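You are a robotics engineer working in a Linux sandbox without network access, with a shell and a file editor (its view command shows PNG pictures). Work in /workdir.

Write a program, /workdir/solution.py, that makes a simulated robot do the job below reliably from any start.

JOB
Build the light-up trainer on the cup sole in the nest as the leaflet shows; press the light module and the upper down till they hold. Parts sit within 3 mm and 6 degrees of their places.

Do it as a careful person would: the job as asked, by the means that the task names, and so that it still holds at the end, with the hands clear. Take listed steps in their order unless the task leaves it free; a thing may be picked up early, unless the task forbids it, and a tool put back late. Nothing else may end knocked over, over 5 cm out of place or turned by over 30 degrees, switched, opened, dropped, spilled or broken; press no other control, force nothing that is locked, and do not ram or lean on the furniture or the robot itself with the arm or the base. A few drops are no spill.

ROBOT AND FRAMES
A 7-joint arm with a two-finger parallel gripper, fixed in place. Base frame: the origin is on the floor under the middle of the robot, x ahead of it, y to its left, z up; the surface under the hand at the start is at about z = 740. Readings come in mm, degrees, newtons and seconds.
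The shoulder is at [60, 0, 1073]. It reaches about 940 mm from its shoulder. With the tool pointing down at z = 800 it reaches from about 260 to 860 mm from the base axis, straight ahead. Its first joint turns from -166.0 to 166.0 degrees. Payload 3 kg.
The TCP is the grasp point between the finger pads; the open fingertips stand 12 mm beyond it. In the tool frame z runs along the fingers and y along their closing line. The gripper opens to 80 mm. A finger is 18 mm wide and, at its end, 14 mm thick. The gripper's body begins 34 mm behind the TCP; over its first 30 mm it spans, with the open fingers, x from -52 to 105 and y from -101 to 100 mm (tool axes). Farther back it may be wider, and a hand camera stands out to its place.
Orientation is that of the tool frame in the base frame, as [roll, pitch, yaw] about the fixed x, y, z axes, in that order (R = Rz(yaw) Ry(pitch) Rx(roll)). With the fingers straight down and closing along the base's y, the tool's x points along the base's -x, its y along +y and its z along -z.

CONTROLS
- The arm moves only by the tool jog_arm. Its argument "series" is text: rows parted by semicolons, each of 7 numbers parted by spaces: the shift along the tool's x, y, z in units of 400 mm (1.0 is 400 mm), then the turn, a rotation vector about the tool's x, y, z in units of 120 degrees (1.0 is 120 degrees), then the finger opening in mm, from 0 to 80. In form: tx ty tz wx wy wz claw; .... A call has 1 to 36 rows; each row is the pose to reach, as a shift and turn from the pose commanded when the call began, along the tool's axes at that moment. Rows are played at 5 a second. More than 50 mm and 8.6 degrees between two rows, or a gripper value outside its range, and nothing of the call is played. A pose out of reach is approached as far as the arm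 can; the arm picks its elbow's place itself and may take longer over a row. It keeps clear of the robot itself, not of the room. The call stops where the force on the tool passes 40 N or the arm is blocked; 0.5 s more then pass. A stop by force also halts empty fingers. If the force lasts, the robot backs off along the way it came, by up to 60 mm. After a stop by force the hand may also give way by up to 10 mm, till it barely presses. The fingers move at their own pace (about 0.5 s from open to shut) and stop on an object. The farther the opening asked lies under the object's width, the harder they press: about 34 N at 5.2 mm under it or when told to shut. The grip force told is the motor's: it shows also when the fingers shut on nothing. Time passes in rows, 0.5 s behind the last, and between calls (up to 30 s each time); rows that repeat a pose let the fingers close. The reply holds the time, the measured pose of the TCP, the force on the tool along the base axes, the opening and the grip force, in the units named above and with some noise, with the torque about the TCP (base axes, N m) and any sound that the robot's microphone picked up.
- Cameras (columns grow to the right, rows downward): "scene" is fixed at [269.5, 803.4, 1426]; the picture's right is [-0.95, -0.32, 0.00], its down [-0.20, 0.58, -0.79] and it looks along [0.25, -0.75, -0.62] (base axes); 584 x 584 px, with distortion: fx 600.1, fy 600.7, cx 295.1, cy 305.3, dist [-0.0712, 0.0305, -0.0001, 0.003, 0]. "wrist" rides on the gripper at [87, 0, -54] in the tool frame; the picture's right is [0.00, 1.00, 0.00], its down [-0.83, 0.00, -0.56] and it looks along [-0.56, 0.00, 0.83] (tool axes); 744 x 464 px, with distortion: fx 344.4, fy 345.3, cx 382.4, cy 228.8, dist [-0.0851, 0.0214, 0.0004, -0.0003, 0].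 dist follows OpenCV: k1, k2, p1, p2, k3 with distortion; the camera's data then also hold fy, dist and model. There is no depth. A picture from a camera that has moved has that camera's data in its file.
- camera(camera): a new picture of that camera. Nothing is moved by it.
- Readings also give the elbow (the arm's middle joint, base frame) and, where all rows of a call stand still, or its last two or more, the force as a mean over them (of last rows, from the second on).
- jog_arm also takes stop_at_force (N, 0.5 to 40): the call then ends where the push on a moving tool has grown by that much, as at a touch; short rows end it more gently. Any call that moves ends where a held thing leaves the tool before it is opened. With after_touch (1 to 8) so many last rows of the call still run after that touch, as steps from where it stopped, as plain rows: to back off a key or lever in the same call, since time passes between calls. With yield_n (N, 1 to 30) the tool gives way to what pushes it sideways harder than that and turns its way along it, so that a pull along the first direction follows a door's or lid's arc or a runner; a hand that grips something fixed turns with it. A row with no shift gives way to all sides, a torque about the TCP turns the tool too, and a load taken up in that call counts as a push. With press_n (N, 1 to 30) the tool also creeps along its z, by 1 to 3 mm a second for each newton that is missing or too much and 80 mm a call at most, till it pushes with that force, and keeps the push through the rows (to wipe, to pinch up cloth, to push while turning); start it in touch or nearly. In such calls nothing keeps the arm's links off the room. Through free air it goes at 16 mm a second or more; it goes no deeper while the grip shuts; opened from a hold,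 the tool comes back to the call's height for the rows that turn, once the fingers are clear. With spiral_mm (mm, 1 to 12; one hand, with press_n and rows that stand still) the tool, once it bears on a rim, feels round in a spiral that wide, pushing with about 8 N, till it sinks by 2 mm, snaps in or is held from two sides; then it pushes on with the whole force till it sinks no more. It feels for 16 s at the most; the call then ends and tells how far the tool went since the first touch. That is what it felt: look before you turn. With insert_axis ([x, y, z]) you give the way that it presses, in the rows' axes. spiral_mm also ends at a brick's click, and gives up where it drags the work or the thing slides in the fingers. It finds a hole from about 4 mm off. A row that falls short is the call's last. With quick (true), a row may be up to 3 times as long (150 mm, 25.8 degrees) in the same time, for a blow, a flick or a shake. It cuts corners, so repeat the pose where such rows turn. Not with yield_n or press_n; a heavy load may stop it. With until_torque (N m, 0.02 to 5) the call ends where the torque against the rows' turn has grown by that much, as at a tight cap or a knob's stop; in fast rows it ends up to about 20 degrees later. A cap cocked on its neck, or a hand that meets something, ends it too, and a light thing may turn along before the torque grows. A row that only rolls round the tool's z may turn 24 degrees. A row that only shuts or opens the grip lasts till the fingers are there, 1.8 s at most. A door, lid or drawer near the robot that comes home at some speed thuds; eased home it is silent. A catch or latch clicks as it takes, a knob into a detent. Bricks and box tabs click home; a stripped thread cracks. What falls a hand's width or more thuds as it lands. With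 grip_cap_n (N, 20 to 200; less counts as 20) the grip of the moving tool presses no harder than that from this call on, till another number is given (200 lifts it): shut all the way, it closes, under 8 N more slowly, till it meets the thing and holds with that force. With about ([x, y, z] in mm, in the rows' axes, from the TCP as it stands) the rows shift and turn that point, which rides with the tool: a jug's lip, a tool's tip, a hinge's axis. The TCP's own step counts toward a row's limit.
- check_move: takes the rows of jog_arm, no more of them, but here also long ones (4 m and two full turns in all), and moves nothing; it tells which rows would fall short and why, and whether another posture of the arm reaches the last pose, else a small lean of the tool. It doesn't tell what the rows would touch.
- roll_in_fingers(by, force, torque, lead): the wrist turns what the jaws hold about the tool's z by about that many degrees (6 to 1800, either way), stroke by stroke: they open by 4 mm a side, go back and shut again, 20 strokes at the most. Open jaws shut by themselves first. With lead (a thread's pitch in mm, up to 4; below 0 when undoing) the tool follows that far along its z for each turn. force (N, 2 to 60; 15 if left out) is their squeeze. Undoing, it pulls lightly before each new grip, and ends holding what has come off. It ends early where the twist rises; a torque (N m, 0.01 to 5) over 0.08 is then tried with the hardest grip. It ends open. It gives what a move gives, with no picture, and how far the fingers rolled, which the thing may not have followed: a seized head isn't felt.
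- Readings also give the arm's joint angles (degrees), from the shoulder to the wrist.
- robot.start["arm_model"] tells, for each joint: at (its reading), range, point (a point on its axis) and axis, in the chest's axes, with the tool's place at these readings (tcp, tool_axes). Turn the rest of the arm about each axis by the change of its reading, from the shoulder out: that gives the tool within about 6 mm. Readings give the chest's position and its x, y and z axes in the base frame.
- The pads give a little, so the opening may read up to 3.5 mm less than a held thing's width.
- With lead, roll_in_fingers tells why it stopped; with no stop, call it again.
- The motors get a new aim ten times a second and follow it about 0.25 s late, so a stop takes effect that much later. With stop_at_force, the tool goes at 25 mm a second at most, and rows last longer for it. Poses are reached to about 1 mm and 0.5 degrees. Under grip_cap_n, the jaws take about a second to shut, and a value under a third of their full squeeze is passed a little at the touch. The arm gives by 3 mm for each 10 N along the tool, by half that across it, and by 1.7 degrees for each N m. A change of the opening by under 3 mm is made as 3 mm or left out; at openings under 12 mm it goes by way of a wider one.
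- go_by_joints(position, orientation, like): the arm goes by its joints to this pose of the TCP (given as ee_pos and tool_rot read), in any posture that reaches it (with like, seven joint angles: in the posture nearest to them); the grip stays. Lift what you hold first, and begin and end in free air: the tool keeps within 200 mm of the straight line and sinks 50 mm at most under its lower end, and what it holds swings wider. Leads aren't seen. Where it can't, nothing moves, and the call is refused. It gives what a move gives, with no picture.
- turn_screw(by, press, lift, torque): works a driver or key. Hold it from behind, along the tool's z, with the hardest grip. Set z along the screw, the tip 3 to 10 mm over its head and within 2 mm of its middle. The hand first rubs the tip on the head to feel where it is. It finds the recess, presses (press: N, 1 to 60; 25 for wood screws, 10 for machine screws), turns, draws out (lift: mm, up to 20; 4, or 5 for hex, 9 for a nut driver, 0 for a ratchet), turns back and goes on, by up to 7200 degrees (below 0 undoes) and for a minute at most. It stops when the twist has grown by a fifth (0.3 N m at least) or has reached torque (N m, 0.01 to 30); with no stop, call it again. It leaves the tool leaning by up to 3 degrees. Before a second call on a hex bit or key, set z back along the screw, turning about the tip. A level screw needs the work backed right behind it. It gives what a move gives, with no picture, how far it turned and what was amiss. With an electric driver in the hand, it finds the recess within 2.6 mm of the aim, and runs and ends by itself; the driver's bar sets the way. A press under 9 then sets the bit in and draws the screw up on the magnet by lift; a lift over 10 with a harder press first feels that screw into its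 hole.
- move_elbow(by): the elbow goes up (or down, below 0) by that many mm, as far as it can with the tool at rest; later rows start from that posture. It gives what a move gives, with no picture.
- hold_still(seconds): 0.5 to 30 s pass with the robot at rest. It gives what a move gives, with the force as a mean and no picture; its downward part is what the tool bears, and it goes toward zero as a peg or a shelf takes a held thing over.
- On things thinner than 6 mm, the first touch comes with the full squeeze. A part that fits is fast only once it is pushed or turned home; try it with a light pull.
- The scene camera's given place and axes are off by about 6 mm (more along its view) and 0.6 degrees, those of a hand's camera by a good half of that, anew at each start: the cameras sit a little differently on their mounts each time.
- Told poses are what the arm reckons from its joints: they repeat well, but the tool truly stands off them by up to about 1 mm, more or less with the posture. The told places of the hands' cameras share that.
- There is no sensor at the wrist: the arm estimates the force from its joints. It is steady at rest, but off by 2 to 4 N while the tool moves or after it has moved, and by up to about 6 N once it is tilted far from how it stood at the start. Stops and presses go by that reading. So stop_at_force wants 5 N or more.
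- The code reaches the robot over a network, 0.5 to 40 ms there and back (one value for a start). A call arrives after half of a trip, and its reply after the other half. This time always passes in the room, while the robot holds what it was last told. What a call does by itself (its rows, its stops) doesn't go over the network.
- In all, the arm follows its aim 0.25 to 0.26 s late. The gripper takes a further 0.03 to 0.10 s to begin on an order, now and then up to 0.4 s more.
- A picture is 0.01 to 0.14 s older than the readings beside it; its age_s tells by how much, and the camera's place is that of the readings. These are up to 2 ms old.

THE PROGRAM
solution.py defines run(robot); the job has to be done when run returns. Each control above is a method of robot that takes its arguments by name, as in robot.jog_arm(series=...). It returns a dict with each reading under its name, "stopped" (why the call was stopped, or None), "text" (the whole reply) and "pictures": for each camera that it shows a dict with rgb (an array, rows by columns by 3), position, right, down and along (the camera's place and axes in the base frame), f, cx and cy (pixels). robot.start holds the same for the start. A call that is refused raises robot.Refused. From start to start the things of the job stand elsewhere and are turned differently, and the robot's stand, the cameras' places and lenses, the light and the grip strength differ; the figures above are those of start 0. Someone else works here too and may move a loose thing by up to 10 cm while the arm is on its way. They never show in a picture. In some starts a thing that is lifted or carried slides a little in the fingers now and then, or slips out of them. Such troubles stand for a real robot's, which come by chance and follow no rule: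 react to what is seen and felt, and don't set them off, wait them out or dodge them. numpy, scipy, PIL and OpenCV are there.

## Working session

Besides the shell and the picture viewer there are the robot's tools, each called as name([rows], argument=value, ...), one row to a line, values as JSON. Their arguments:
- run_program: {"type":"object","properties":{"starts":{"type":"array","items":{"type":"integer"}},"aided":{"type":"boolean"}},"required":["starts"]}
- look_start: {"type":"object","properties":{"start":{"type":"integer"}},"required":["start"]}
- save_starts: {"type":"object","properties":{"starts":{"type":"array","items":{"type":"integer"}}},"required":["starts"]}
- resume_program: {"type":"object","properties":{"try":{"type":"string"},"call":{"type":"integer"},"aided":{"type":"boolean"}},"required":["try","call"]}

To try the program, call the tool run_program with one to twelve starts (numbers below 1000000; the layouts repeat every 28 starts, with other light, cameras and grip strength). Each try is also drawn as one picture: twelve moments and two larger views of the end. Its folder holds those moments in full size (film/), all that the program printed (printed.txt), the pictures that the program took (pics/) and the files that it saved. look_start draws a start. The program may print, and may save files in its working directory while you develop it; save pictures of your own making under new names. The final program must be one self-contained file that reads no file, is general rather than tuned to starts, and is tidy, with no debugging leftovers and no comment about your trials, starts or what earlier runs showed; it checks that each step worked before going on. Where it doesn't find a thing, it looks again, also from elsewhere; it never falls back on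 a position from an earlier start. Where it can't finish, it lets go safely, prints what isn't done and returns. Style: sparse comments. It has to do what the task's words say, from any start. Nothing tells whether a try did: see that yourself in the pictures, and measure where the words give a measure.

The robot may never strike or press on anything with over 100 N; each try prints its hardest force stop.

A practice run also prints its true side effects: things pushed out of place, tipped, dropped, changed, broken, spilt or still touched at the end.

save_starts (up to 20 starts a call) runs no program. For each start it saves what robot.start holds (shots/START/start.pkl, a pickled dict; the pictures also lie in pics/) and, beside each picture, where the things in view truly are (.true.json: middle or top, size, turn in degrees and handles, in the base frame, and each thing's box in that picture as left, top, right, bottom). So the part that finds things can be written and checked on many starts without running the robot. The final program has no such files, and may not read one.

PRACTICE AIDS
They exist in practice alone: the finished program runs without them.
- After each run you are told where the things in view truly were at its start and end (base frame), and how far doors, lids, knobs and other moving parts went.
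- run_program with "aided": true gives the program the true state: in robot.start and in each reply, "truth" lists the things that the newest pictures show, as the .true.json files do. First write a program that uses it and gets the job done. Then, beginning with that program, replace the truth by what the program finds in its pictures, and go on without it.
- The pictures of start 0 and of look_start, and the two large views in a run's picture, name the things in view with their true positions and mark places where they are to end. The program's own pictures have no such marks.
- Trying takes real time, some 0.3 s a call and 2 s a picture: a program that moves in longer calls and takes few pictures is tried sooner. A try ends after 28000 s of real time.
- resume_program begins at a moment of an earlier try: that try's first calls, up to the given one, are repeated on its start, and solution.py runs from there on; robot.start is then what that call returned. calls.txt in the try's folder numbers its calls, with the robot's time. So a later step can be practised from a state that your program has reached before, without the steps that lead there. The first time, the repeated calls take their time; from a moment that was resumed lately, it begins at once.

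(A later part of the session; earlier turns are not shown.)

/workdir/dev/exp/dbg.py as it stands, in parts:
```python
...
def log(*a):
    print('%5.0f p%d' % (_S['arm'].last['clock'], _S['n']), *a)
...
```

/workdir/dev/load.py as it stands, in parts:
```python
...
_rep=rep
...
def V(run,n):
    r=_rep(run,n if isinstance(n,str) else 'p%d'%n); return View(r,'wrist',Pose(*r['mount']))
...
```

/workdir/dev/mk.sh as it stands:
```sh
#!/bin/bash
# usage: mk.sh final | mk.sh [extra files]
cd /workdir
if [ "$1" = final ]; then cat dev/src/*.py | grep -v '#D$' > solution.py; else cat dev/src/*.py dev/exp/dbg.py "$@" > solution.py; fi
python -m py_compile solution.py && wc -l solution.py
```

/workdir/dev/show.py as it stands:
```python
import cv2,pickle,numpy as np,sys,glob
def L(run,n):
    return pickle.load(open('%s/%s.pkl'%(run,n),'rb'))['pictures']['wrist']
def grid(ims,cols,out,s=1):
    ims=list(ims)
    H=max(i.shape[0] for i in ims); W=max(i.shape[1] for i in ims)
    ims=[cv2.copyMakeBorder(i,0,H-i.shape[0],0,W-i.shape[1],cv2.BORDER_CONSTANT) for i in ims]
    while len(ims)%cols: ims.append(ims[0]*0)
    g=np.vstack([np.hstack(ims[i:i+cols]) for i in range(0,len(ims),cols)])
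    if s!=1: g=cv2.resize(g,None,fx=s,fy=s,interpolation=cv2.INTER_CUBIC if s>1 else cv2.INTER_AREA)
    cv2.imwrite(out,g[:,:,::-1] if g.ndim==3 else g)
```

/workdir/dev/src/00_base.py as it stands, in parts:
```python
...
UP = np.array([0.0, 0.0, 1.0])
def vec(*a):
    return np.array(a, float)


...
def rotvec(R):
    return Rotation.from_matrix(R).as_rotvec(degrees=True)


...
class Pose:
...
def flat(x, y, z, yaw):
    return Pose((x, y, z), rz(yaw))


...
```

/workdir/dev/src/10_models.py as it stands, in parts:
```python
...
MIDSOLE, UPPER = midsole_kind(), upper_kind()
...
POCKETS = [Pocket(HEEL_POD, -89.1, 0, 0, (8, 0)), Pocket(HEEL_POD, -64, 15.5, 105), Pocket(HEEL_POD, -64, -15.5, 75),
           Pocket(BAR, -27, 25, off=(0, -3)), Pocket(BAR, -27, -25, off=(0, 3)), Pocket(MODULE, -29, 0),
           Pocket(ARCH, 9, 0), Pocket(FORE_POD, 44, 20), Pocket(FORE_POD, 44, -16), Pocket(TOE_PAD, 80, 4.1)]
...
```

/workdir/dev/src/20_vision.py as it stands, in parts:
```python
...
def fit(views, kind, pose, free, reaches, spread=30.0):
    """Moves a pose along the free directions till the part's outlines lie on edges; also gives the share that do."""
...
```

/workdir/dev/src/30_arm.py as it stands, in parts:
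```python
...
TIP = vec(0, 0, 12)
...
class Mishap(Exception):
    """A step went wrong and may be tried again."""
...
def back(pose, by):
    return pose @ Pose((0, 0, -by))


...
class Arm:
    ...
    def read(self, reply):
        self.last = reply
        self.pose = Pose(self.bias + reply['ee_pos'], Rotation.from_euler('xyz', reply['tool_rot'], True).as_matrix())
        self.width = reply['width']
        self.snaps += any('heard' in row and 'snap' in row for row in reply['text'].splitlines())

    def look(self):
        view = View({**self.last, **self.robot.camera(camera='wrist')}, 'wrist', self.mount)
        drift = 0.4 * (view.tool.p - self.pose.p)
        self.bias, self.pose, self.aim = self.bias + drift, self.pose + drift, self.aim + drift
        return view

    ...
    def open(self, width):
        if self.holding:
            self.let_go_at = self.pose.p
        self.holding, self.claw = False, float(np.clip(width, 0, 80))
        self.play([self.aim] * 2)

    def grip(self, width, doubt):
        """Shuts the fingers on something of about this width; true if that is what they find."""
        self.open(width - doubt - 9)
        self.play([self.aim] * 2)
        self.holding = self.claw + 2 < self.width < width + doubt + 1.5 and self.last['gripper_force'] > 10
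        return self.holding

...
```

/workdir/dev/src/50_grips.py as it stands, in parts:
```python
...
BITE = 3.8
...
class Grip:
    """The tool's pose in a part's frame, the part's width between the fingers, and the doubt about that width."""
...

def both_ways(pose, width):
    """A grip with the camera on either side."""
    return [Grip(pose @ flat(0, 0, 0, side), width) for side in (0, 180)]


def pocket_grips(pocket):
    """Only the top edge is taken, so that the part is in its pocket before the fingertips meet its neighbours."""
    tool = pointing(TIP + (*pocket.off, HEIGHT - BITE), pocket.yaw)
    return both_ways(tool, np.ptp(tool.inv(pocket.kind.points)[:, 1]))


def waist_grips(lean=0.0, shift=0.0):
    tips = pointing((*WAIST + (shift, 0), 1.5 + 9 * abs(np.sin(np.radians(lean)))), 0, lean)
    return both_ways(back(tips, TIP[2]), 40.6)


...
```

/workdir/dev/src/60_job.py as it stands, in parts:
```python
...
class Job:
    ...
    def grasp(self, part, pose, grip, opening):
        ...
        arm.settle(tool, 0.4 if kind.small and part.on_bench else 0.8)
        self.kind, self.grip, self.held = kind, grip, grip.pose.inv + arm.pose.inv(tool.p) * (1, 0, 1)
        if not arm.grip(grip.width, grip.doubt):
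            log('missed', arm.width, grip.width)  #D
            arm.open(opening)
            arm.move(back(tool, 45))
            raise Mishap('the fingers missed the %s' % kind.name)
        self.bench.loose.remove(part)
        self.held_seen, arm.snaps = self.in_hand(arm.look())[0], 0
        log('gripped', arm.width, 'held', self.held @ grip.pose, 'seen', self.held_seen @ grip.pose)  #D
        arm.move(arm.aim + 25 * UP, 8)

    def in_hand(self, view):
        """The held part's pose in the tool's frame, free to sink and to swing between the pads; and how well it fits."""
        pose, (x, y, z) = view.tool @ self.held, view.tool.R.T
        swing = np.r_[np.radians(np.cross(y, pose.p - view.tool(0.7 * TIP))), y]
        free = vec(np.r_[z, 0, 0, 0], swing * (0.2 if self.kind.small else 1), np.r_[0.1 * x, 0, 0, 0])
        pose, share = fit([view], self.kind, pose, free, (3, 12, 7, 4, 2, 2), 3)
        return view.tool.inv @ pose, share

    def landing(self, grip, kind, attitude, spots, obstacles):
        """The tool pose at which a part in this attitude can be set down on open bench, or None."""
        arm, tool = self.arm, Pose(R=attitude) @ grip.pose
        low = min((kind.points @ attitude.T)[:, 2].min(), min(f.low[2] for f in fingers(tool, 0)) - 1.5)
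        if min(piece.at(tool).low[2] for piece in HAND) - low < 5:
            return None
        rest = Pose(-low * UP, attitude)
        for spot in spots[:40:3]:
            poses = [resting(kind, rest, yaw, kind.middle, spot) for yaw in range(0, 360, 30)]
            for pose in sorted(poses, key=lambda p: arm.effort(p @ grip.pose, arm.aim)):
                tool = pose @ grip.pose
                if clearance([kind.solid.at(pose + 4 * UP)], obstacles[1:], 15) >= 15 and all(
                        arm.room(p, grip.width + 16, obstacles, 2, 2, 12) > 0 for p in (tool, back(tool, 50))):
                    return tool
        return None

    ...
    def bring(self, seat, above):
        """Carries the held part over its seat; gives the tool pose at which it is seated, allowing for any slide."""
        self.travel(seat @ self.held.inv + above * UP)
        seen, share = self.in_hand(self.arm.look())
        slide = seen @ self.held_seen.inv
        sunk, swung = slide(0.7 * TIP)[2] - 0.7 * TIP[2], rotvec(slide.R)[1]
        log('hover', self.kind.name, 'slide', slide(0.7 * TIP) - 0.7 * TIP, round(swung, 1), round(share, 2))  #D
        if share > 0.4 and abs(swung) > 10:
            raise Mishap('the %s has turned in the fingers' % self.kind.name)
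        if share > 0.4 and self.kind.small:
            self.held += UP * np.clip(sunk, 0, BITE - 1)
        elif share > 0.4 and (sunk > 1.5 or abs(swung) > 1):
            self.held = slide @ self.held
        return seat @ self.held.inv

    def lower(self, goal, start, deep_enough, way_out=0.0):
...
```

View /workdir/dev/a.png

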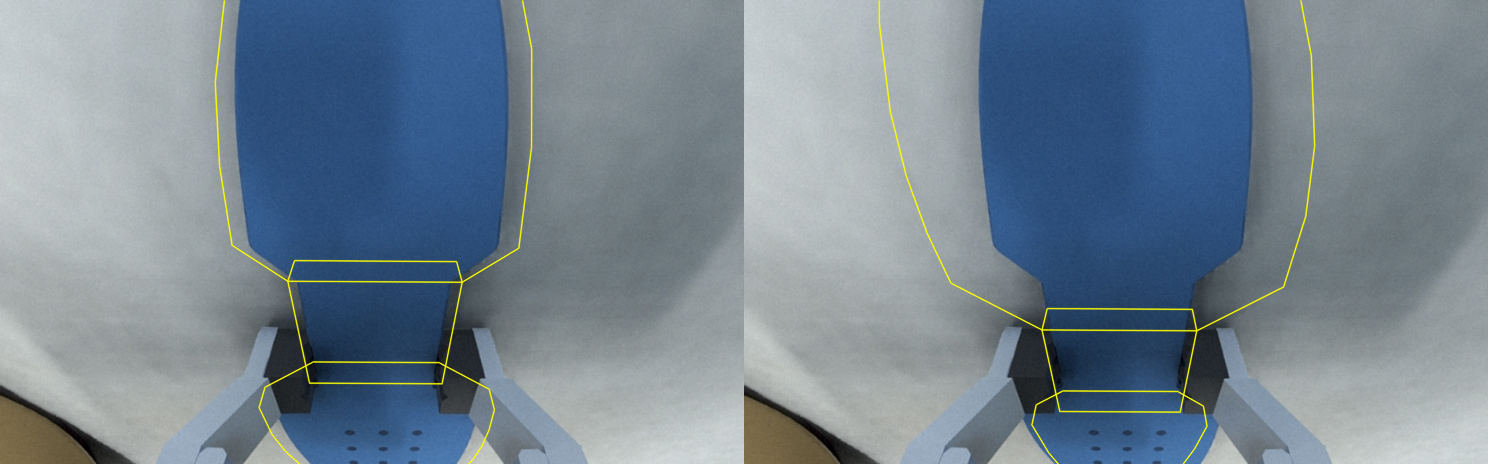

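```bash
cd /workdir; python - <<'E'
p='/workdir/dev/src/60_job.py'; s=open(p).read()
a=s.index("    def in_hand(self, view):"); b=s.index("    def landing(")
s=s[:a]+'''    def in_hand(self, view):
        """The held part's pose in the tool's frame, free to sink and to swing between the pads; and how well it fits."""
        squash = 1 if self.kind is UPPER else min(1, (self.arm.width + 0.7) / self.grip.width)
        pose, (x, y, z) = view.tool @ Pose(R=np.diag([1, squash, 1])) @ self.held, view.tool.R.T
        swing = np.r_[np.radians(np.cross(y, pose.p - view.tool(0.7 * TIP))), y]
        free = vec(np.r_[z, 0, 0, 0], swing * (0.2 if self.kind.small else 1), np.r_[0.1 * x, 0, 0, 0])
        pose, share = fit([view], self.kind, pose, free, (11 if self.kind.small else 24, 9, 5, 3, 2), 3)
        return Pose(R=np.diag([1, 1 / squash, 1])) @ view.tool.inv @ pose, share

'''+s[b:]
open(p,'w').write(s)
E
cat > dev/t21.py <<'E'
exec(open('/workdir/dev/load.py').read())
from types import SimpleNamespace as NS
class J(Job):
    def __init__(s): pass
pairs=[(17,18),(25,26),(30,31),(39,40),(45,46),(50,51),(55,56),(64,65),(69,70),(116,117),(121,121)]
for (a,b),pk in zip(pairs,POCKETS+[None]):
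    j=J(); j.kind=pk.kind if pk else MIDSOLE; va,vb=V(26,a),V(26,b); r=_rep(26,'p%d'%a); j.arm=NS(width=r['width'])
    best=None
    for g in pocket_grips(pk) if pk else waist_grips():
        j.held=g.pose.inv; j.grip=g; s,sh=j.in_hand(va)
        if best is None or sh>best[0]: best=(sh,g,s)
    j.held=best[1].pose.inv; s2,sh2=j.in_hand(vb); slide=s2@best[2].inv
    print(j.kind.name, r['gripper_force'],round(best[0],2), best[2]@best[1].pose, 'slide', slide(0.7*TIP)-0.7*TIP, rotvec(slide.R)[1].round(1), round(sh2,2))
E
python dev/t21.py
```

```text
heel pod 34.0 0.96 (-1.3 -0.0 0.4 | 0.0 1.4 -0.0) slide [ 0.6   0.   -0.13] -0.6 0.98
heel pod 33.7 0.89 (-0.8 0.0 -0.5 | 0.0 1.2 0.0) slide [ 0.11 -0.    0.  ] 0.2 0.78
heel pod 33.7 0.88 (-0.6 0.0 -0.6 | -0.0 1.3 -0.0) slide [ 0.02 -0.    0.1 ] -0.5 0.49
light bar 33.3 0.99 (0.1 -0.0 -0.1 | -0.0 -1.1 0.0) slide [ 0.71  0.   -0.39] 2.5 0.75
light bar 33.0 0.96 (-0.2 0.0 0.1 | -0.0 -0.8 0.0) slide [ 0.27 -0.    0.9 ] -0.4 0.75
light module 27.0 0.7 (-0.9 -0.0 0.2 | 0.0 -1.1 -0.0) slide [ 0.88  0.   -0.57] 0.8 0.39
arch support 23.5 0.75 (0.3 0.0 -0.6 | 0.0 0.7 -0.0) slide [-0.32  0.    0.62] 0.3 0.87
forefoot pod 34.5 0.88 (-0.8 0.0 -0.2 | -0.0 1.4 0.0) slide [-0.45 -0.    0.54] -0.1 0.8
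forefoot pod 34.2 0.89 (-1.0 -0.0 0.4 | -0.0 1.5 0.0) slide [ 0.3  -0.   -0.03] -0.7 0.85
toe pad 33.2 0.89 (0.4 -0.0 -1.3 | -0.0 1.0 0.0) slide [-0.11 -0.    3.1 ] -0.5 0.59
midsole 21.1 0.28 (-0.8 0.0 0.8 | -0.0 0.6 -0.0) slide [ 0. -0.  0.] 0.0 0.28
```

```bash
cd /workdir; python - <<'E'
p='/workdir/dev/src/60_job.py'; s=open(p).read()
s=s.replace("self.held_seen, arm.snaps = self.in_hand(arm.look())[0], 0","self.held_seen, arm.snaps = self.in_hand(arm.look()), 0")
s=s.replace("'seen', self.held_seen @ grip.pose)","'seen', self.held_seen[0] @ grip.pose, round(self.held_seen[1], 2), 'N', arm.last['gripper_force'])")
a=s.index("        seen, share = self.in_hand(self.arm.look())"); b=s.index("        return seat @ self.held.inv\n")
s=s[:a]+'''        (before, fitted_before), (now, fitted) = self.held_seen, self.in_hand(self.arm.look())
        slide = now @ before.inv
        sunk, swung = slide(0.7 * TIP)[2] - 0.7 * TIP[2], rotvec(slide.R)[1]
        log('hover', self.kind.name, 'slide', slide(0.7 * TIP) - 0.7 * TIP, round(swung, 1), round(fitted, 2), self.arm.width, self.arm.last['gripper_force'])  #D
        if fitted > 0.5 * fitted_before > 0.1:
            if abs(swung) > 10:
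                raise Mishap('the %s has turned in the fingers' % self.kind.name)
            if self.kind.small:
                self.held += UP * np.clip(sunk - 0.5, 0, BITE - 1)
            elif sunk > 1.5 or abs(swung) > 1.5:
                self.held = slide @ self.held
'''+s[b:]
open(p,'w').write(s)
p='/workdir/dev/src/50_grips.py'; s=open(p).read()
s=s.replace('''def both_ways(pose, width):
    """A grip with the camera on either side."""
    return [Grip(pose @ flat(0, 0, 0, side), width) for side in (0, 180)]''','''def both_ways(pose, width, doubt=0.0):
    """A grip with the camera on either side."""
    return [Grip(pose @ flat(0, 0, 0, side), width, doubt) for side in (0, 180)]''')
s=s.replace("return both_ways(back(tips, TIP[2]), 40.6)","return both_ways(back(tips, TIP[2]), 40.6, 5)")
open(p,'w').write(s)
E
dev/mk.sh
```

```text
1572 solution.py
```

run_program(starts=[0,1,3,6,12,22], aided=true)

```text
start 0: the program ran to its end; ended at 884 s after 608 calls; force stops 0; side effects: none; picture: runs/027_start0/film.png
truly, at the start (base frame, mm): heel pod middle [715.0, -16.0, 747.0], turned -103.0 degrees; heel pod middle [791.0, -176.0, 747.0], turned 96.0 degrees; heel pod middle [521.0, -209.0, 747.0], turned 138.0 degrees; forefoot pod middle [468.0, -222.0, 747.0], turned -56.0 degrees; forefoot pod middle [645.0, -246.0, 747.0], turned -31.0 degrees; light bar middle [589.0, -125.0, 747.0], turned 85.0 degrees; light bar middle [489.0, -314.0, 747.0], turned -155.0 degrees; arch support middle [769.0, -222.0, 747.0], turned -67.0 degrees; toe pad middle [741.0, 45.0, 748.0], turned 159.0 degrees; midsole middle [471.0, 299.0, 744.0], turned 91.0 degrees; light module middle [481.0, 123.0, 747.0], turned 67.0 degrees;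 lasted upper middle [675.0, 348.0, 774.0], turned 114.0 degrees; side ring middle [549.0, -560.0, 750.0], turned -92.0 degrees
truly, at the end (base frame, mm): lasted upper middle [611.0, 47.0, 836.0], turned -90.0 degrees; cup sole middle [611.0, 46.0, 766.0], turned -90.0 degrees; leaflet middle [932.0, 23.0, 873.0], turned -90.0 degrees
d [  4. 683. 756. -32.   0.   0.] [-16. 666. 756. -12.   0.   0.]
  676 p91 last look toe pad (-0.2 0.5 0.0 | 0.0 0.0 -0.1) [1.   1.   0.94] opening 59.0
  682 p92 gripped 40.0 held (0.3 0.0 -0.1 | 0.0 0.0 0.0) seen (0.3 0.0 -0.7 | 0.0 -0.2 -0.0) 0.76 N 31.3
  696 p93 examine toe pad [((698.5 -182.7 740.0 | 0.0 0.0 159.7), 0.95)]
  701 p94 last look toe pad (0.1 0.2 0.0 | 0.0 0.0 -0.1) [1.   1.   0.89] opening 38.0
  713 p95 gripped 19.8 held (-0.2 0.0 -0.0 | 0.0 0.0 0.0) seen (0.5 -0.0 -1.8 | -0.0 1.1 -0.0) 0.93 N 32.9
  721 p96 hover toe pad slide [-0.19 -0.    0.49] -0.7 0.64 19.8 33.4
  726 p96 lower [0. 0.] [ 0.09  0.29 -0.79] tip 3.77
  735 p96 felt [80.   4.1  8.4] -0.63
  739 p97 sits toe pad (1.7 0.1 0.0 | 0.0 0.0 0.9) 0.55 1.0 [('toe p', 82, 4, 1, 0, 0), ('cup s', 2, 1, 5, 0, 0)]
  743 p98 examine midsole [((471.2 298.6 740.0 | 0.0 0.0 90.9), 1.0)]
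  748 p99 last look midsole (-0.2 -0.4 0.0 | 0.0 0.0 -0.0) [1.   0.91 0.6 ] opening 56.6
  755 p100 gripped 34.6 held (0.4 0.0 0.3 | 0.0 0.0 0.0) seen (-0.5 0.0 1.4 | 0.0 0.4 0.0) 0.4 N 28.9
  767 p101 hover midsole slide [ 0.43 -0.   -0.31] 0.2 0.42 34.6 29.0
  774 p101 lower [0. 0.] [-0.02  0.26  0.09] tip 10.28
  786 p101 felt [65.   0.  16.4] -0.82
  794 p101 felt [-70.    0.   16.4] -0.52
  798 p102 sits midsole (-1.3 -0.1 0.0 | 0.0 0.0 0.1) 0.65 1.0 [('midso', 1, 1, 13, 0, 0), ('cup s', 2, 1, 5, 0, 0)]
  801 p103 examine lasted upper [((621.4 324.9 780.5 | 96.0 -5.4 113.9), 0.95)]
  805 p104   refined (621.6 325.1 779.8 | 95.7 -5.5 113.8)
  805 p104 shift lasted upper [ 24. 759. 762. 180.   6.   6.] [ 31. 617. 858.  89. -83.   2.]
  812 p105 last look lasted upper (-0.1 -0.0 -0.1 | -0.0 -0.0 0.0) [0.96 0.66 0.63] opening 79.0
  818 p106 gripped 60.8 held (0.1 0.0 0.1 | 0.0 0.0 0.0) seen (-0.5 0.0 -0.5 | 0.0 -0.3 -0.0) 0.56 N 33.8
  840 p107 examine lasted upper [((648.4 341.0 740.0 | 0.0 0.0 29.5), 0.96)]
  842 p108 last look lasted upper (0.1 0.1 0.0 | 0.0 0.0 -0.1) [0.98 1.   0.59] opening 79.0
  848 p109 gripped 60.8 held (0.4 0.0 0.0 | 0.0 0.0 0.0) seen (1.5 0.0 -1.1 | 0.0 -1.1 0.0) 0.55 N 34.0
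  856 p110 hover lasted upper slide [-0.23 -0.    0.17] 0.1 0.5 60.8 33.9
  866 p110 lower [0. 0.] [-0.48 -0.8   1.65] tip 120.08
  875 p110 felt [-50.    0.  131.4] 2.28
  877 p110 press 12 [-49.77   1.82 133.48] 0
  879 p110 press 22 [-49.77   2.32 131.78] 1
  883 p111 sits lasted upper (-0.4 0.1 0.0 | 0.0 0.0 0.0) 0.81 0.93 [('laste', 1, 1, 75, 0, 0), ('cup s', 2, 1, 5, 0, 0)]
The trainer is built.

start 1: the program ran to its end; ended at 889 s after 594 calls; force stops 1, the hardest at 40 N; side effects: none; picture: runs/027_start1/film.png
truly, at the start (base frame, mm): heel pod middle [584.0, 587.0, 747.0], turned -174.0 degrees; heel pod middle [597.0, 372.0, 747.0], turned 144.0 degrees; heel pod middle [431.0, 391.0, 747.0], turned -7.0 degrees; forefoot pod middle [477.0, 623.0, 747.0], turned -59.0 degrees; forefoot pod middle [640.0, 293.0, 747.0], turned 76.0 degrees; light bar middle [409.0, 345.0, 747.0], turned 162.0 degrees; light bar middle [597.0, 158.0, 747.0], turned -170.0 degrees; arch support middle [652.0, 508.0, 747.0], turned -173.0 degrees; toe pad middle [746.0, 433.0, 748.0], turned 11.0 degrees; midsole middle [235.0, 435.0, 744.0], turned 156.0 degrees; light module middle [516.0, 289.0, 747.0], turned -69.0 degrees; lasted upper middle [299.0, 783.0, 774.0], turned 159.0 degrees; cup sole middle [470.0, 465.0, 766.0], turned -45.0 degrees
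truly, at the end (base frame, mm): light bar middle [432.0, 466.0, 762.0], turned -44.0 degrees; midsole middle [470.0, 465.0, 774.0], turned -45.0 degrees; lasted upper middle [299.0, 783.0, 774.0], turned 159.0 degrees; cup sole middle [470.0, 464.0, 766.0], turned -45.0 degrees; leaflet middle [692.0, 692.0, 873.0], turned -45.0 degrees
(278.9 728.6 780.5 | 96.0 -5.4 159.7), 0.99)]
  827 p100   refined (278.5 729.0 779.1 | 95.2 -5.5 159.6)
Trouble: the lasted upper cannot be taken where it lies
  827 p100   at (-309.3 69.7 188.5 | 179.9 -5.1 -45.5) 0.0 None [('midso', 1, 1, 13, 0, 0), ('cup s', 2, 0, 5, 0, 0)]
  832 p101 examine lasted upper [((278.9 728.9 780.5 | 96.0 -5.4 159.7), 0.98)]
  836 p102   refined (278.6 729.1 778.8 | 95.2 -5.5 159.6)
Trouble: the lasted upper cannot be taken where it lies
  836 p102   at (-309.0 69.5 188.7 | 179.9 -5.0 -45.5) 0.0 None [('midso', 1, 1, 13, 0, 0), ('cup s', 2, 0, 5, 0, 0)]
  840 p103 examine lasted upper [((278.9 728.6 780.5 | 96.0 -5.4 159.7), 0.98)]
  844 p104   refined (278.4 729.0 779.2 | 95.1 -5.5 159.6)
Trouble: the lasted upper cannot be taken where it lies
  844 p104   at (-309.4 69.6 187.9 | 179.8 -5.2 -45.5) 0.0 None [('midso', 1, 1, 13, 0, 0), ('cup s', 2, 0, 5, 0, 0)]
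  849 p105 examine lasted upper [((278.8 728.9 780.5 | 96.0 -5.4 159.7), 0.99)]
  853 p106   refined (278.5 729.2 779.0 | 95.1 -5.5 159.6)
Trouble: the lasted upper cannot be taken where it lies
  853 p106   at (-309.3 69.6 188.6 | 179.9 -5.2 -45.4) 0.0 None [('midso', 1, 1, 13, 0, 0), ('cup s', 2, 0, 5, 0, 0)]
  857 p107 examine lasted upper [((278.7 728.8 780.5 | 96.0 -5.4 159.7), 0.98)]
  862 p108   refined (278.5 729.2 779.2 | 95.1 -5.6 159.6)
Trouble: the lasted upper cannot be taken where it lies
  862 p108   at (-309.0 69.5 188.2 | -179.9 -5.0 -45.5) 0.0 None [('midso', 1, 1, 13, 0, 0), ('cup s', 2, 0, 5, 0, 0)]
  866 p109 examine lasted upper [((279.0 728.8 780.5 | 96.0 -5.4 159.7), 0.98)]
  870 p110   refined (278.7 729.1 778.9 | 95.2 -5.4 159.6)
Trouble: the lasted upper cannot be taken where it lies
  870 p110   at (-309.5 69.4 188.7 | 179.9 -5.2 -45.4) 0.0 None [('midso', 1, 1, 13, 0, 0), ('cup s', 2, 0, 5, 0, 0)]
  874 p111 examine lasted upper [((279.0 728.9 780.5 | 96.0 -5.4 159.7), 0.98)]
  879 p112   refined (278.7 729.0 778.6 | 95.2 -5.4 159.6)
Trouble: the lasted upper cannot be taken where it lies
  879 p112   at (-309.6 69.5 188.1 | 179.9 -5.2 -45.6) 0.0 None [('midso', 1, 1, 13, 0, 0), ('cup s', 2, 0, 5, 0, 0)]
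  883 p113 examine lasted upper [((278.9 728.7 780.5 | 96.0 -5.4 159.7), 0.98)]
  887 p114   refined (278.5 729.0 778.9 | 95.2 -5.5 159.6)
Trouble: the lasted upper cannot be taken where it lies
  887 p114   at (-309.4 69.5 187.3 | -179.9 -5.0 -45.5) 0.0 None [('midso', 1, 1, 13, 0, 0), ('cup s', 2, 0, 5, 0, 0)]
Not done: fitting the upper

start 3: the program ran to its end; ended at 656 s after 459 calls; force stops 0; side effects: none; picture: runs/027_start3/film.png
truly, at the start (base frame, mm): heel pod middle [826.0, -256.0, 747.0], turned -33.0 degrees; heel pod middle [452.0, 39.0, 747.0], turned -115.0 degrees; heel pod middle [765.0, -264.0, 747.0], turned 73.0 degrees; forefoot pod middle [475.0, 134.0, 747.0], turned 78.0 degrees; forefoot pod middle [746.0, 48.0, 747.0], turned 25.0 degrees; light bar middle [417.0, -355.0, 747.0], turned -146.0 degrees; light bar middle [739.0, -210.0, 747.0], turned 105.0 degrees; arch support middle [526.0, -229.0, 747.0], turned 73.0 degrees; toe pad middle [677.0, -219.0, 748.0], turned -67.0 degrees; midsole middle [533.0, 383.0, 744.0], turned 18.0 degrees; light module middle [693.0, -157.0, 747.0], turned 69.0 degrees; lasted upper middle [828.0, 422.0, 774.0], turned 149.0 degrees; cup sole middle [611.0, 47.0, 766.0], turned -90.0 degrees
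truly, at the end (base frame, mm): light bar middle [635.0, 74.0, 762.0], turned -89.0 degrees; light bar middle [585.0, 74.0, 762.0], turned 91.0 degrees; arch support middle [610.0, 38.0, 762.0], turned 90.0 degrees; midsole middle [611.0, 46.0, 774.0], turned -90.0 degrees; lasted upper middle [828.0, 422.0, 774.0], turned 149.0 degrees; leaflet middle [921.0, 59.0, 873.0], turned -89.0 degrees
0.59 1.0 [('toe p', 80, 4, 1, 0, 0), ('cup s', 1, 1, 5, 0, 0)]
  582 p78 examine midsole [((533.1 381.1 740.0 | 0.0 0.0 18.2), 0.97)]
  585 p79 last look midsole (0.0 0.1 0.0 | 0.0 0.0 -0.0) [1.   0.96 0.59] opening 56.6
  591 p80 gripped 34.3 held (-0.1 0.0 0.1 | 0.0 0.0 0.0) seen (-0.7 -0.0 1.3 | 0.0 -0.0 0.0) 0.39 N 30.0
  599 p81 hover midsole slide [-0.22 -0.    0.06] -0.0 0.41 34.3 30.4
  605 p81 lower [0. 0.] [-0.37  0.26  0.71] tip 10.73
  617 p81 felt [65.   0.  16.4] -0.67
  626 p81 felt [-70.    0.   16.4] -0.77
  630 p82 sits midsole (-0.6 0.2 0.0 | 0.0 0.0 -0.1) 0.64 1.0 [('midso', 1, 1, 13, 0, 0), ('cup s', 1, 1, 5, 0, 0)]
  638 p83 examine lasted upper [((799.2 371.9 780.5 | 96.0 -5.4 149.2), 0.98)]
Trouble: no place to look from
  638 p83   at (-374.2 184.2 192.7 | -179.9 -32.0 89.8) 0.0 None [('midso', 1, 1, 13, 0, 0)]
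  640 p84 examine lasted upper [((799.2 371.9 780.5 | 96.0 -5.4 149.2), 0.98)]
Trouble: no place to look from
  640 p84   at (-374.1 184.3 192.6 | -180.0 -32.0 89.8) 0.0 None [('midso', 1, 1, 13, 0, 0)]
  642 p85 examine lasted upper [((799.2 372.0 780.5 | 96.0 -5.4 149.2), 0.98)]
Trouble: no place to look from
  642 p85   at (-374.1 184.4 192.6 | -180.0 -32.0 89.8) 0.0 None [('midso', 1, 1, 13, 0, 0)]
  644 p86 examine lasted upper [((799.2 371.9 780.5 | 96.0 -5.4 149.2), 0.98)]
Trouble: no place to look from
  644 p86   at (-374.0 184.4 192.6 | -180.0 -32.0 89.8) 0.0 None [('midso', 1, 1, 13, 0, 0)]
  646 p87 examine lasted upper [((799.2 371.9 780.5 | 96.0 -5.4 149.2), 0.98)]
Trouble: no place to look from
  646 p87   at (-374.0 184.5 192.6 | -180.0 -32.0 89.8) 0.0 None [('midso', 1, 1, 13, 0, 0)]
  648 p88 examine lasted upper [((799.2 371.9 780.5 | 96.0 -5.4 149.2), 0.98)]
Trouble: no place to look from
  648 p88   at (-374.0 184.5 192.6 | -180.0 -32.0 89.8) 0.0 None [('midso', 1, 1, 13, 0, 0)]
  650 p89 examine lasted upper [((799.2 371.9 780.5 | 96.0 -5.4 149.2), 0.98)]
Trouble: no place to look from
  650 p89   at (-374.0 184.5 192.6 | -180.0 -32.0 89.8) 0.0 None [('midso', 1, 1, 13, 0, 0)]
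  652 p90 examine lasted upper [((799.2 372.0 780.5 | 96.0 -5.4 149.2), 0.98)]
Trouble: no place to look from
  652 p90   at (-374.0 184.5 192.6 | -180.0 -32.0 89.8) 0.0 None [('midso', 1, 1, 13, 0, 0)]
  654 p91 examine lasted upper [((799.2 371.9 780.5 | 96.0 -5.4 149.2), 0.98)]
Trouble: no place to look from
  654 p91   at (-374.0 184.5 192.6 | -180.0 -32.0 89.8) 0.0 None [('midso', 1, 1, 13, 0, 0)]
Not done: fitting the upper

start 6: the program ran to its end; ended at 463 s after 293 calls; force stops 1, the hardest at 42 N; side effects: none; picture: runs/027_start6/film.png
truly, at the start (base frame, mm): heel pod middle [463.0, 185.0, 747.0], turned -92.0 degrees; heel pod middle [675.0, 314.0, 747.0], turned -18.0 degrees; heel pod middle [467.0, 426.0, 747.0], turned -52.0 degrees; forefoot pod middle [532.0, 382.0, 747.0], turned -61.0 degrees; forefoot pod middle [507.0, 587.0, 747.0], turned 70.0 degrees; light bar middle [477.0, 268.0, 747.0], turned 62.0 degrees; light bar middle [232.0, 577.0, 747.0], turned 141.0 degrees; arch support middle [543.0, 453.0, 747.0], turned 68.0 degrees; toe pad middle [463.0, 644.0, 748.0], turned 170.0 degrees; midsole middle [133.0, 612.0, 744.0], turned 55.0 degrees; light module middle [575.0, 301.0, 747.0], turned 13.0 degrees; lasted upper middle [332.0, 783.0, 771.0], turned 141.0 degrees; cup sole middle [364.0, 571.0, 766.0], turned -45.0 degrees
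truly, at the end (base frame, mm): heel pod middle [289.0, 591.0, 774.0], turned -67.0 degrees; heel pod middle [314.0, 608.0, 774.0], turned 21.0 degrees; heel pod middle [287.0, 620.0, 774.0], turned -39.0 degrees; forefoot pod middle [532.0, 382.0, 747.0], turned -61.0 degrees; forefoot pod middle [507.0, 587.0, 747.0], turned 70.0 degrees; light bar middle [362.0, 608.0, 755.0], turned 136.0 degrees; light bar middle [340.0, 582.0, 776.0], turned 126.0 degrees; arch support middle [543.0, 453.0, 747.0], turned 68.0 degrees; toe pad middle [463.0, 644.0, 748.0], turned 170.0 degrees; midsole middle [133.0, 612.0, 744.0], turned 55.0 degrees; light module middle [575.0, 301.0, 747.0], turned 13.0 degrees; lasted upper middle [332.0, 783.0, 771.0], turned 141.0 degrees; cup sole middle [338.0, 547.0, 778.0], turned -55.0 degrees; leaflet middle [553.0, 819.0, 873.0], turned -48.0 degrees
earch light bar ((-29.5 24.7 -6.9 | 5.7 -26.8 179.2), array([-26.11,  25.38,  -0.24]), False) [('light', -27, 27, -6, -179, 0), ('light', -24, -7, 15, 170, 52), ('cup s', -1, -33, 17, -10, 0)]
Trouble: the light bar cannot be taken where it lies
  412 p58   at (-24.6 25.7 123.5 | -179.9 -16.7 -121.3) 0.0 None [('light', -27, 27, -6, -179, 0), ('light', -24, -7, 15, 170, 52), ('cup s', -1, -33, 17, -10, 0)]
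  426 p61 strays [((335.6 579.5 776.5 | -37.9 7.2 -53.8), 0.7), ((362.5 608.9 750.9 | -10.0 0.2 136.1), 0.86), ((355.9 597.3 806.9 | -68.8 -73.9 -157.4), 0.52), ((337.2 578.7 753.4 | 66.8 -11.2 127.6), 0.46)]
  426 p61 search light bar ((-26.9 27.8 -10.5 | -10.0 0.2 -179.0), array([-26.87,  26.46,  -3.15]), False) [('light', -27, 27, -6, -179, 0), ('light', -24, -7, 15, 170, 52), ('cup s', -1, -33, 17, -10, 0)]
Trouble: the light bar cannot be taken where it lies
  426 p61   at (-27.9 20.4 124.0 | -179.9 -16.7 68.3) 0.0 None [('light', -27, 27, -6, -179, 0), ('light', -24, -7, 15, 170, 52), ('cup s', -1, -33, 17, -10, 0)]
  441 p64 strays [((335.0 579.2 775.5 | 41.2 -10.4 123.0), 0.61), ((361.8 607.7 750.4 | 5.0 -1.0 -44.0), 0.79), ((359.8 593.6 785.0 | 68.7 10.4 137.0), 0.31), ((343.5 582.0 736.2 | -23.3 5.0 -53.1), 0.32)]
  441 p64 search light bar ((-26.6 26.4 -11.0 | 5.0 -1.0 0.9), array([-26.71,  25.76,  -3.54]), False) [('light', -27, 27, -6, -179, 0), ('light', -24, -7, 15, 170, 52), ('cup s', -1, -33, 17, -10, 0)]
Trouble: the light bar cannot be taken where it lies
  441 p64   at (-24.5 30.9 124.5 | -180.0 -17.3 -121.4) 0.0 None [('light', -27, 27, -6, -179, 0), ('light', -24, -7, 15, 170, 52), ('cup s', -1, -33, 17, -10, 0)]
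  457 p67 strays [((335.6 579.5 775.7 | -35.5 8.6 -53.5), 0.7), ((362.5 608.9 750.5 | -10.1 0.0 136.0), 0.86), ((355.9 597.4 806.1 | -67.0 -73.4 -159.8), 0.52), ((337.3 578.6 752.7 | -63.4 10.6 -52.5), 0.46)]
  457 p67 search light bar ((-26.9 27.7 -10.9 | -10.1 0.0 -179.1), array([-26.9 ,  26.43,  -3.54]), False) [('light', -27, 27, -6, -179, 0), ('light', -24, -7, 15, 170, 52), ('cup s', -1, -33, 17, -10, 0)]
Trouble: the light bar cannot be taken where it lies
  457 p67   at (-28.3 21.8 124.5 | 179.9 -16.6 68.3) 0.0 None [('light', -27, 27, -6, -179, 0), ('light', -24, -7, 15, 170, 52), ('cup s', -1, -33, 17, -10, 0)]
Not done: fitting a light bar, fitting a light bar, fitting a light module, fitting a arch support, fitting a forefoot pod, fitting a forefoot pod, fitting a toe pad, fitting the midsole, fitting the upper

start 12: the program ran to its end; ended at 709 s after 557 calls; force stops 7, the hardest at 44 N; side effects: none; picture: runs/027_start12/film.png
truly, at the start (base frame, mm): heel pod middle [724.0, 400.0, 747.0], turned -161.0 degrees; heel pod middle [542.0, 322.0, 747.0], turned 105.0 degrees; heel pod middle [844.0, 252.0, 747.0], turned -118.0 degrees; forefoot pod middle [577.0, 564.0, 747.0], turned 104.0 degrees; forefoot pod middle [586.0, 95.0, 747.0], turned -163.0 degrees; light bar middle [686.0, 276.0, 747.0], turned -78.0 degrees; light bar middle [781.0, 354.0, 747.0], turned 25.0 degrees; arch support middle [899.0, 276.0, 747.0], turned -83.0 degrees; toe pad middle [657.0, 490.0, 748.0], turned -42.0 degrees; midsole middle [288.0, 610.0, 744.0], turned 152.0 degrees; light module middle [583.0, 238.0, 747.0], turned -110.0 degrees; lasted upper middle [391.0, 809.0, 774.0], turned 37.0 degrees
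truly, at the end (base frame, mm): heel pod middle [385.0, 406.0, 747.0], turned 37.0 degrees; heel pod middle [672.0, 381.0, 747.0], turned -73.0 degrees; heel pod middle [844.0, 252.0, 747.0], turned -118.0 degrees; forefoot pod middle [577.0, 564.0, 747.0], turned 104.0 degrees; forefoot pod middle [586.0, 95.0, 747.0], turned -163.0 degrees; light bar middle [686.0, 276.0, 747.0], turned -78.0 degrees; light bar middle [781.0, 354.0, 747.0], turned 25.0 degrees; arch support middle [899.0, 276.0, 747.0], turned -83.0 degrees; toe pad middle [657.0, 490.0, 748.0], turned -42.0 degrees; midsole middle [288.0, 610.0, 744.0], turned 152.0 degrees; light module middle [583.0, 238.0, 747.0], turned -110.0 degrees; lasted upper middle [391.0, 809.0, 774.0], turned 37.0 degrees; cup sole middle [529.0, 504.0, 778.0], turned -50.0 degrees
 (-0.8 1.1 0.0 | 0.0 0.0 0.0) [0.99 1.   1.  ] opening 36.0
  628 p45 gripped 18.0 held (-0.0 0.0 0.2 | 0.0 0.0 0.0) seen (-1.3 0.0 -2.2 | -0.0 0.9 0.0) 0.85 N 27.3
  632 p46 hover heel pod slide [ 0.34  0.   -0.21] -0.1 0.79 18.0 27.3
Trouble: the arm was stopped: stopped in row 3: the force on the tool passed its limit at 40 N (the readings are from after the stop); the commanded pose is now the measured one
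  635 p46   at (-75.3 0.6 32.4 | -179.5 0.3 0.1) 18.0 stopped in row 3: the force on the tool passed its limit at 40 N (the readings are from after the stop); the commanded pose is now the measured one [('heel ', -80, 0, 46, 178, 3), ('cup s', -25, 19, 16, -7, 11)]
  648 p47 examine heel pod [((385.6 406.6 740.0 | 0.0 0.0 -5.0), 0.96)]
  652 p48 last look heel pod (-0.6 -0.2 0.0 | 0.0 0.0 0.0) [1.   1.   0.92] opening 36.0
  658 p49 gripped 17.3 held (0.1 0.0 -0.1 | 0.0 0.0 0.0) seen (-0.6 -0.0 -1.1 | 0.0 0.7 -0.0) 0.98 N 38.1
  663 p50 hover heel pod slide [ 0.28  0.   -0.18] -0.4 0.8 17.3 38.3
Trouble: the arm was stopped: stopped in row 3: the force on the tool passed its limit at 41 N (the readings are from after the stop); the commanded pose is now the measured one
  669 p50   at (-78.2 2.0 31.7 | -179.8 -0.2 -0.1) 17.3 stopped in row 3: the force on the tool passed its limit at 41 N (the readings are from after the stop); the commanded pose is now the measured one [('heel ', -79, 0, 44, 113, 2), ('cup s', -28, 20, 16, -6, 11)]
  682 p51 examine heel pod [((386.6 405.9 740.0 | 0.0 0.0 -2.3), 0.97)]
  685 p52 last look heel pod (-0.2 0.2 0.0 | 0.0 0.0 0.0) [1. 1. 1.] opening 36.0
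  694 p53 gripped 17.7 held (0.1 0.0 0.1 | 0.0 0.0 0.0) seen (-0.8 0.0 -1.4 | 0.0 0.7 -0.0) 0.48 N 37.7
  698 p54 hover heel pod slide [ 0.1   0.   -0.17] -0.2 0.5 17.7 38.1
Trouble: the arm was stopped: stopped in row 3: the force on the tool passed its limit at 40 N (the readings are from after the stop); the commanded pose is now the measured one
  700 p54   at (-75.8 0.6 32.7 | 179.2 -0.1 0.1) 17.7 stopped in row 3: the force on the tool passed its limit at 40 N (the readings are from after the stop); the commanded pose is now the measured one [('heel ', -80, 0, 45, 83, 1), ('cup s', -33, 22, 17, -6, 12)]
Not done: fitting a heel pod, fitting a heel pod, fitting a heel pod, fitting a light bar, fitting a light bar, fitting a light module, fitting a arch support, fitting a forefoot pod, fitting a forefoot pod, fitting a toe pad, fitting the midsole, fitting the upper

start 22: the program ran to its end; ended at 684 s after 459 calls; force stops 1, the hardest at 40 N; side effects: none; picture: runs/027_start22/film.png
truly, at the start (base frame, mm): heel pod middle [664.0, -316.0, 747.0], turned -116.0 degrees; heel pod middle [558.0, -117.0, 747.0], turned 145.0 degrees; heel pod middle [701.0, -264.0, 747.0], turned 89.0 degrees; forefoot pod middle [436.0, -162.0, 747.0], turned 157.0 degrees; forefoot pod middle [738.0, -22.0, 747.0], turned -81.0 degrees; light bar middle [473.0, 157.0, 747.0], turned -73.0 degrees; light bar middle [830.0, -331.0, 747.0], turned 66.0 degrees; arch support middle [474.0, -262.0, 747.0], turned 68.0 degrees; toe pad middle [561.0, -221.0, 748.0], turned 12.0 degrees; midsole middle [380.0, 314.0, 744.0], turned -90.0 degrees; light module middle [484.0, -379.0, 747.0], turned 24.0 degrees; lasted upper middle [687.0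, 448.0, 774.0], turned -66.0 degrees; cup sole middle [611.0, 47.0, 766.0], turned -90.0 degrees
truly, at the end (base frame, mm): lasted upper middle [611.0, 47.0, 836.0], turned -90.0 degrees; cup sole middle [611.0, 47.0, 766.0], turned -90.0 degrees; leaflet middle [920.0, -12.0, 873.0], turned -93.0 degrees
0.27  0.   -0.05] -0.8 0.93 17.4 34.8
  478 p62 lower [0. 0.] [0.04 0.04 3.31] tip 7.61
  487 p62 felt [ 44.  -16.    8.4] -0.89
  491 p63 sits forefoot pod (-0.4 0.8 0.0 | 0.0 0.0 0.0) 0.7 1.0 [('foref', 43, -15, 0, -86, 0), ('foref', 43, 21, 0, 8, 0), ('cup s', 0, 2, 4, 0, 0)]
  494 p64 examine toe pad [((561.4 -220.6 740.0 | 0.0 0.0 12.6), 0.94)]
  500 p65 last look toe pad (-0.6 0.9 0.0 | 0.0 0.0 -0.0) [1.   1.   0.88] opening 38.0
  508 p66 gripped 20.0 held (-0.3 0.0 0.2 | 0.0 0.0 0.0) seen (-0.0 -0.0 -1.5 | 0.0 0.6 0.0) 0.87 N 34.6
  516 p67 hover toe pad slide [0.5  0.   0.19] -0.3 0.72 20.0 33.7
  525 p67 lower [0. 0.] [ 0.63  0.56 -1.21] tip 3.55
  532 p67 felt [80.   4.1  8.4] -1.25
  536 p68 sits toe pad (2.1 0.3 0.0 | 0.0 0.0 0.3) 0.89 1.0 [('toe p', 81, 5, 0, 0, 0), ('cup s', 1, 2, 4, 0, 0)]
  540 p69 examine midsole [((378.3 315.2 740.0 | 0.0 0.0 -90.4), 1.0)]
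  545 p70 last look midsole (-0.8 -0.2 0.0 | 0.0 0.0 -0.0) [1.   0.9  0.53] opening 56.6
  552 p71 gripped 34.4 held (-0.0 0.0 -0.2 | 0.0 0.0 0.0) seen (-0.5 0.0 0.1 | -0.0 0.2 0.0) 0.29 N 33.9
  558 p72 hover midsole slide [-0.01 -0.   -0.01] 0.3 0.27 34.4 33.7
  570 p72 lower [0. 0.] [ 0.17 -0.27 -0.29] tip 9.42
  583 p72 felt [65.   0.  16.4] -1.29
  592 p72 felt [-70.    0.   16.4] -0.69
  596 p73 sits midsole (-0.5 -0.7 0.0 | 0.0 0.0 -0.1) 0.6 1.0 [('midso', 1, 1, 12, 0, 0), ('cup s', 1, 2, 4, 0, 0)]
  602 p74 examine lasted upper [((739.8 472.8 780.5 | 96.0 -5.4 -65.6), 0.92)]
  605 p75   refined (739.8 472.5 780.2 | 95.9 -5.0 -65.8)
  605 p75 shift lasted upper [ 41. 733. 763. 165. -18. -45.] [ 31. 709. 858.  29.  20. -36.]
  612 p76 last look lasted upper (-0.7 0.2 1.4 | 0.0 0.5 -0.1) [0.84 0.58 0.46] opening 79.0
  618 p77 gripped 61.0 held (-0.4 0.0 -0.6 | 0.0 0.0 0.0) seen (-0.1 0.0 5.0 | -0.0 11.8 0.0) 0.29 N 34.8
  643 p78 examine lasted upper [((628.9 419.1 740.0 | 0.0 0.0 146.3), 0.98)]
  646 p79 last look lasted upper (0.3 0.0 0.0 | 0.0 0.0 0.1) [0.96 1.   0.59] opening 79.0
  652 p80 gripped 61.0 held (0.2 0.0 -0.1 | 0.0 0.0 0.0) seen (0.1 -0.0 -0.8 | 0.0 0.0 -0.0) 0.52 N 34.7
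  661 p81 hover lasted upper slide [-0.07 -0.    0.04] -0.0 0.54 61.0 35.0
  667 p81 lower [0. 0.] [-0.57  0.3   1.51] tip 119.8
  676 p81 felt [-50.    0.  131.4] 2.3
  678 p81 press 12 [-49.99   0.42 133.5 ] 0
  680 p81 press 22 [-50.4    1.24 131.5 ] 1
  684 p82 sits lasted upper (-0.3 1.0 0.0 | 0.0 0.0 0.0) 0.84 0.93 [('laste', 0, 2, 74, 0, 0), ('cup s', 0, 2, 4, 0, 0)]
The trainer is built.
```

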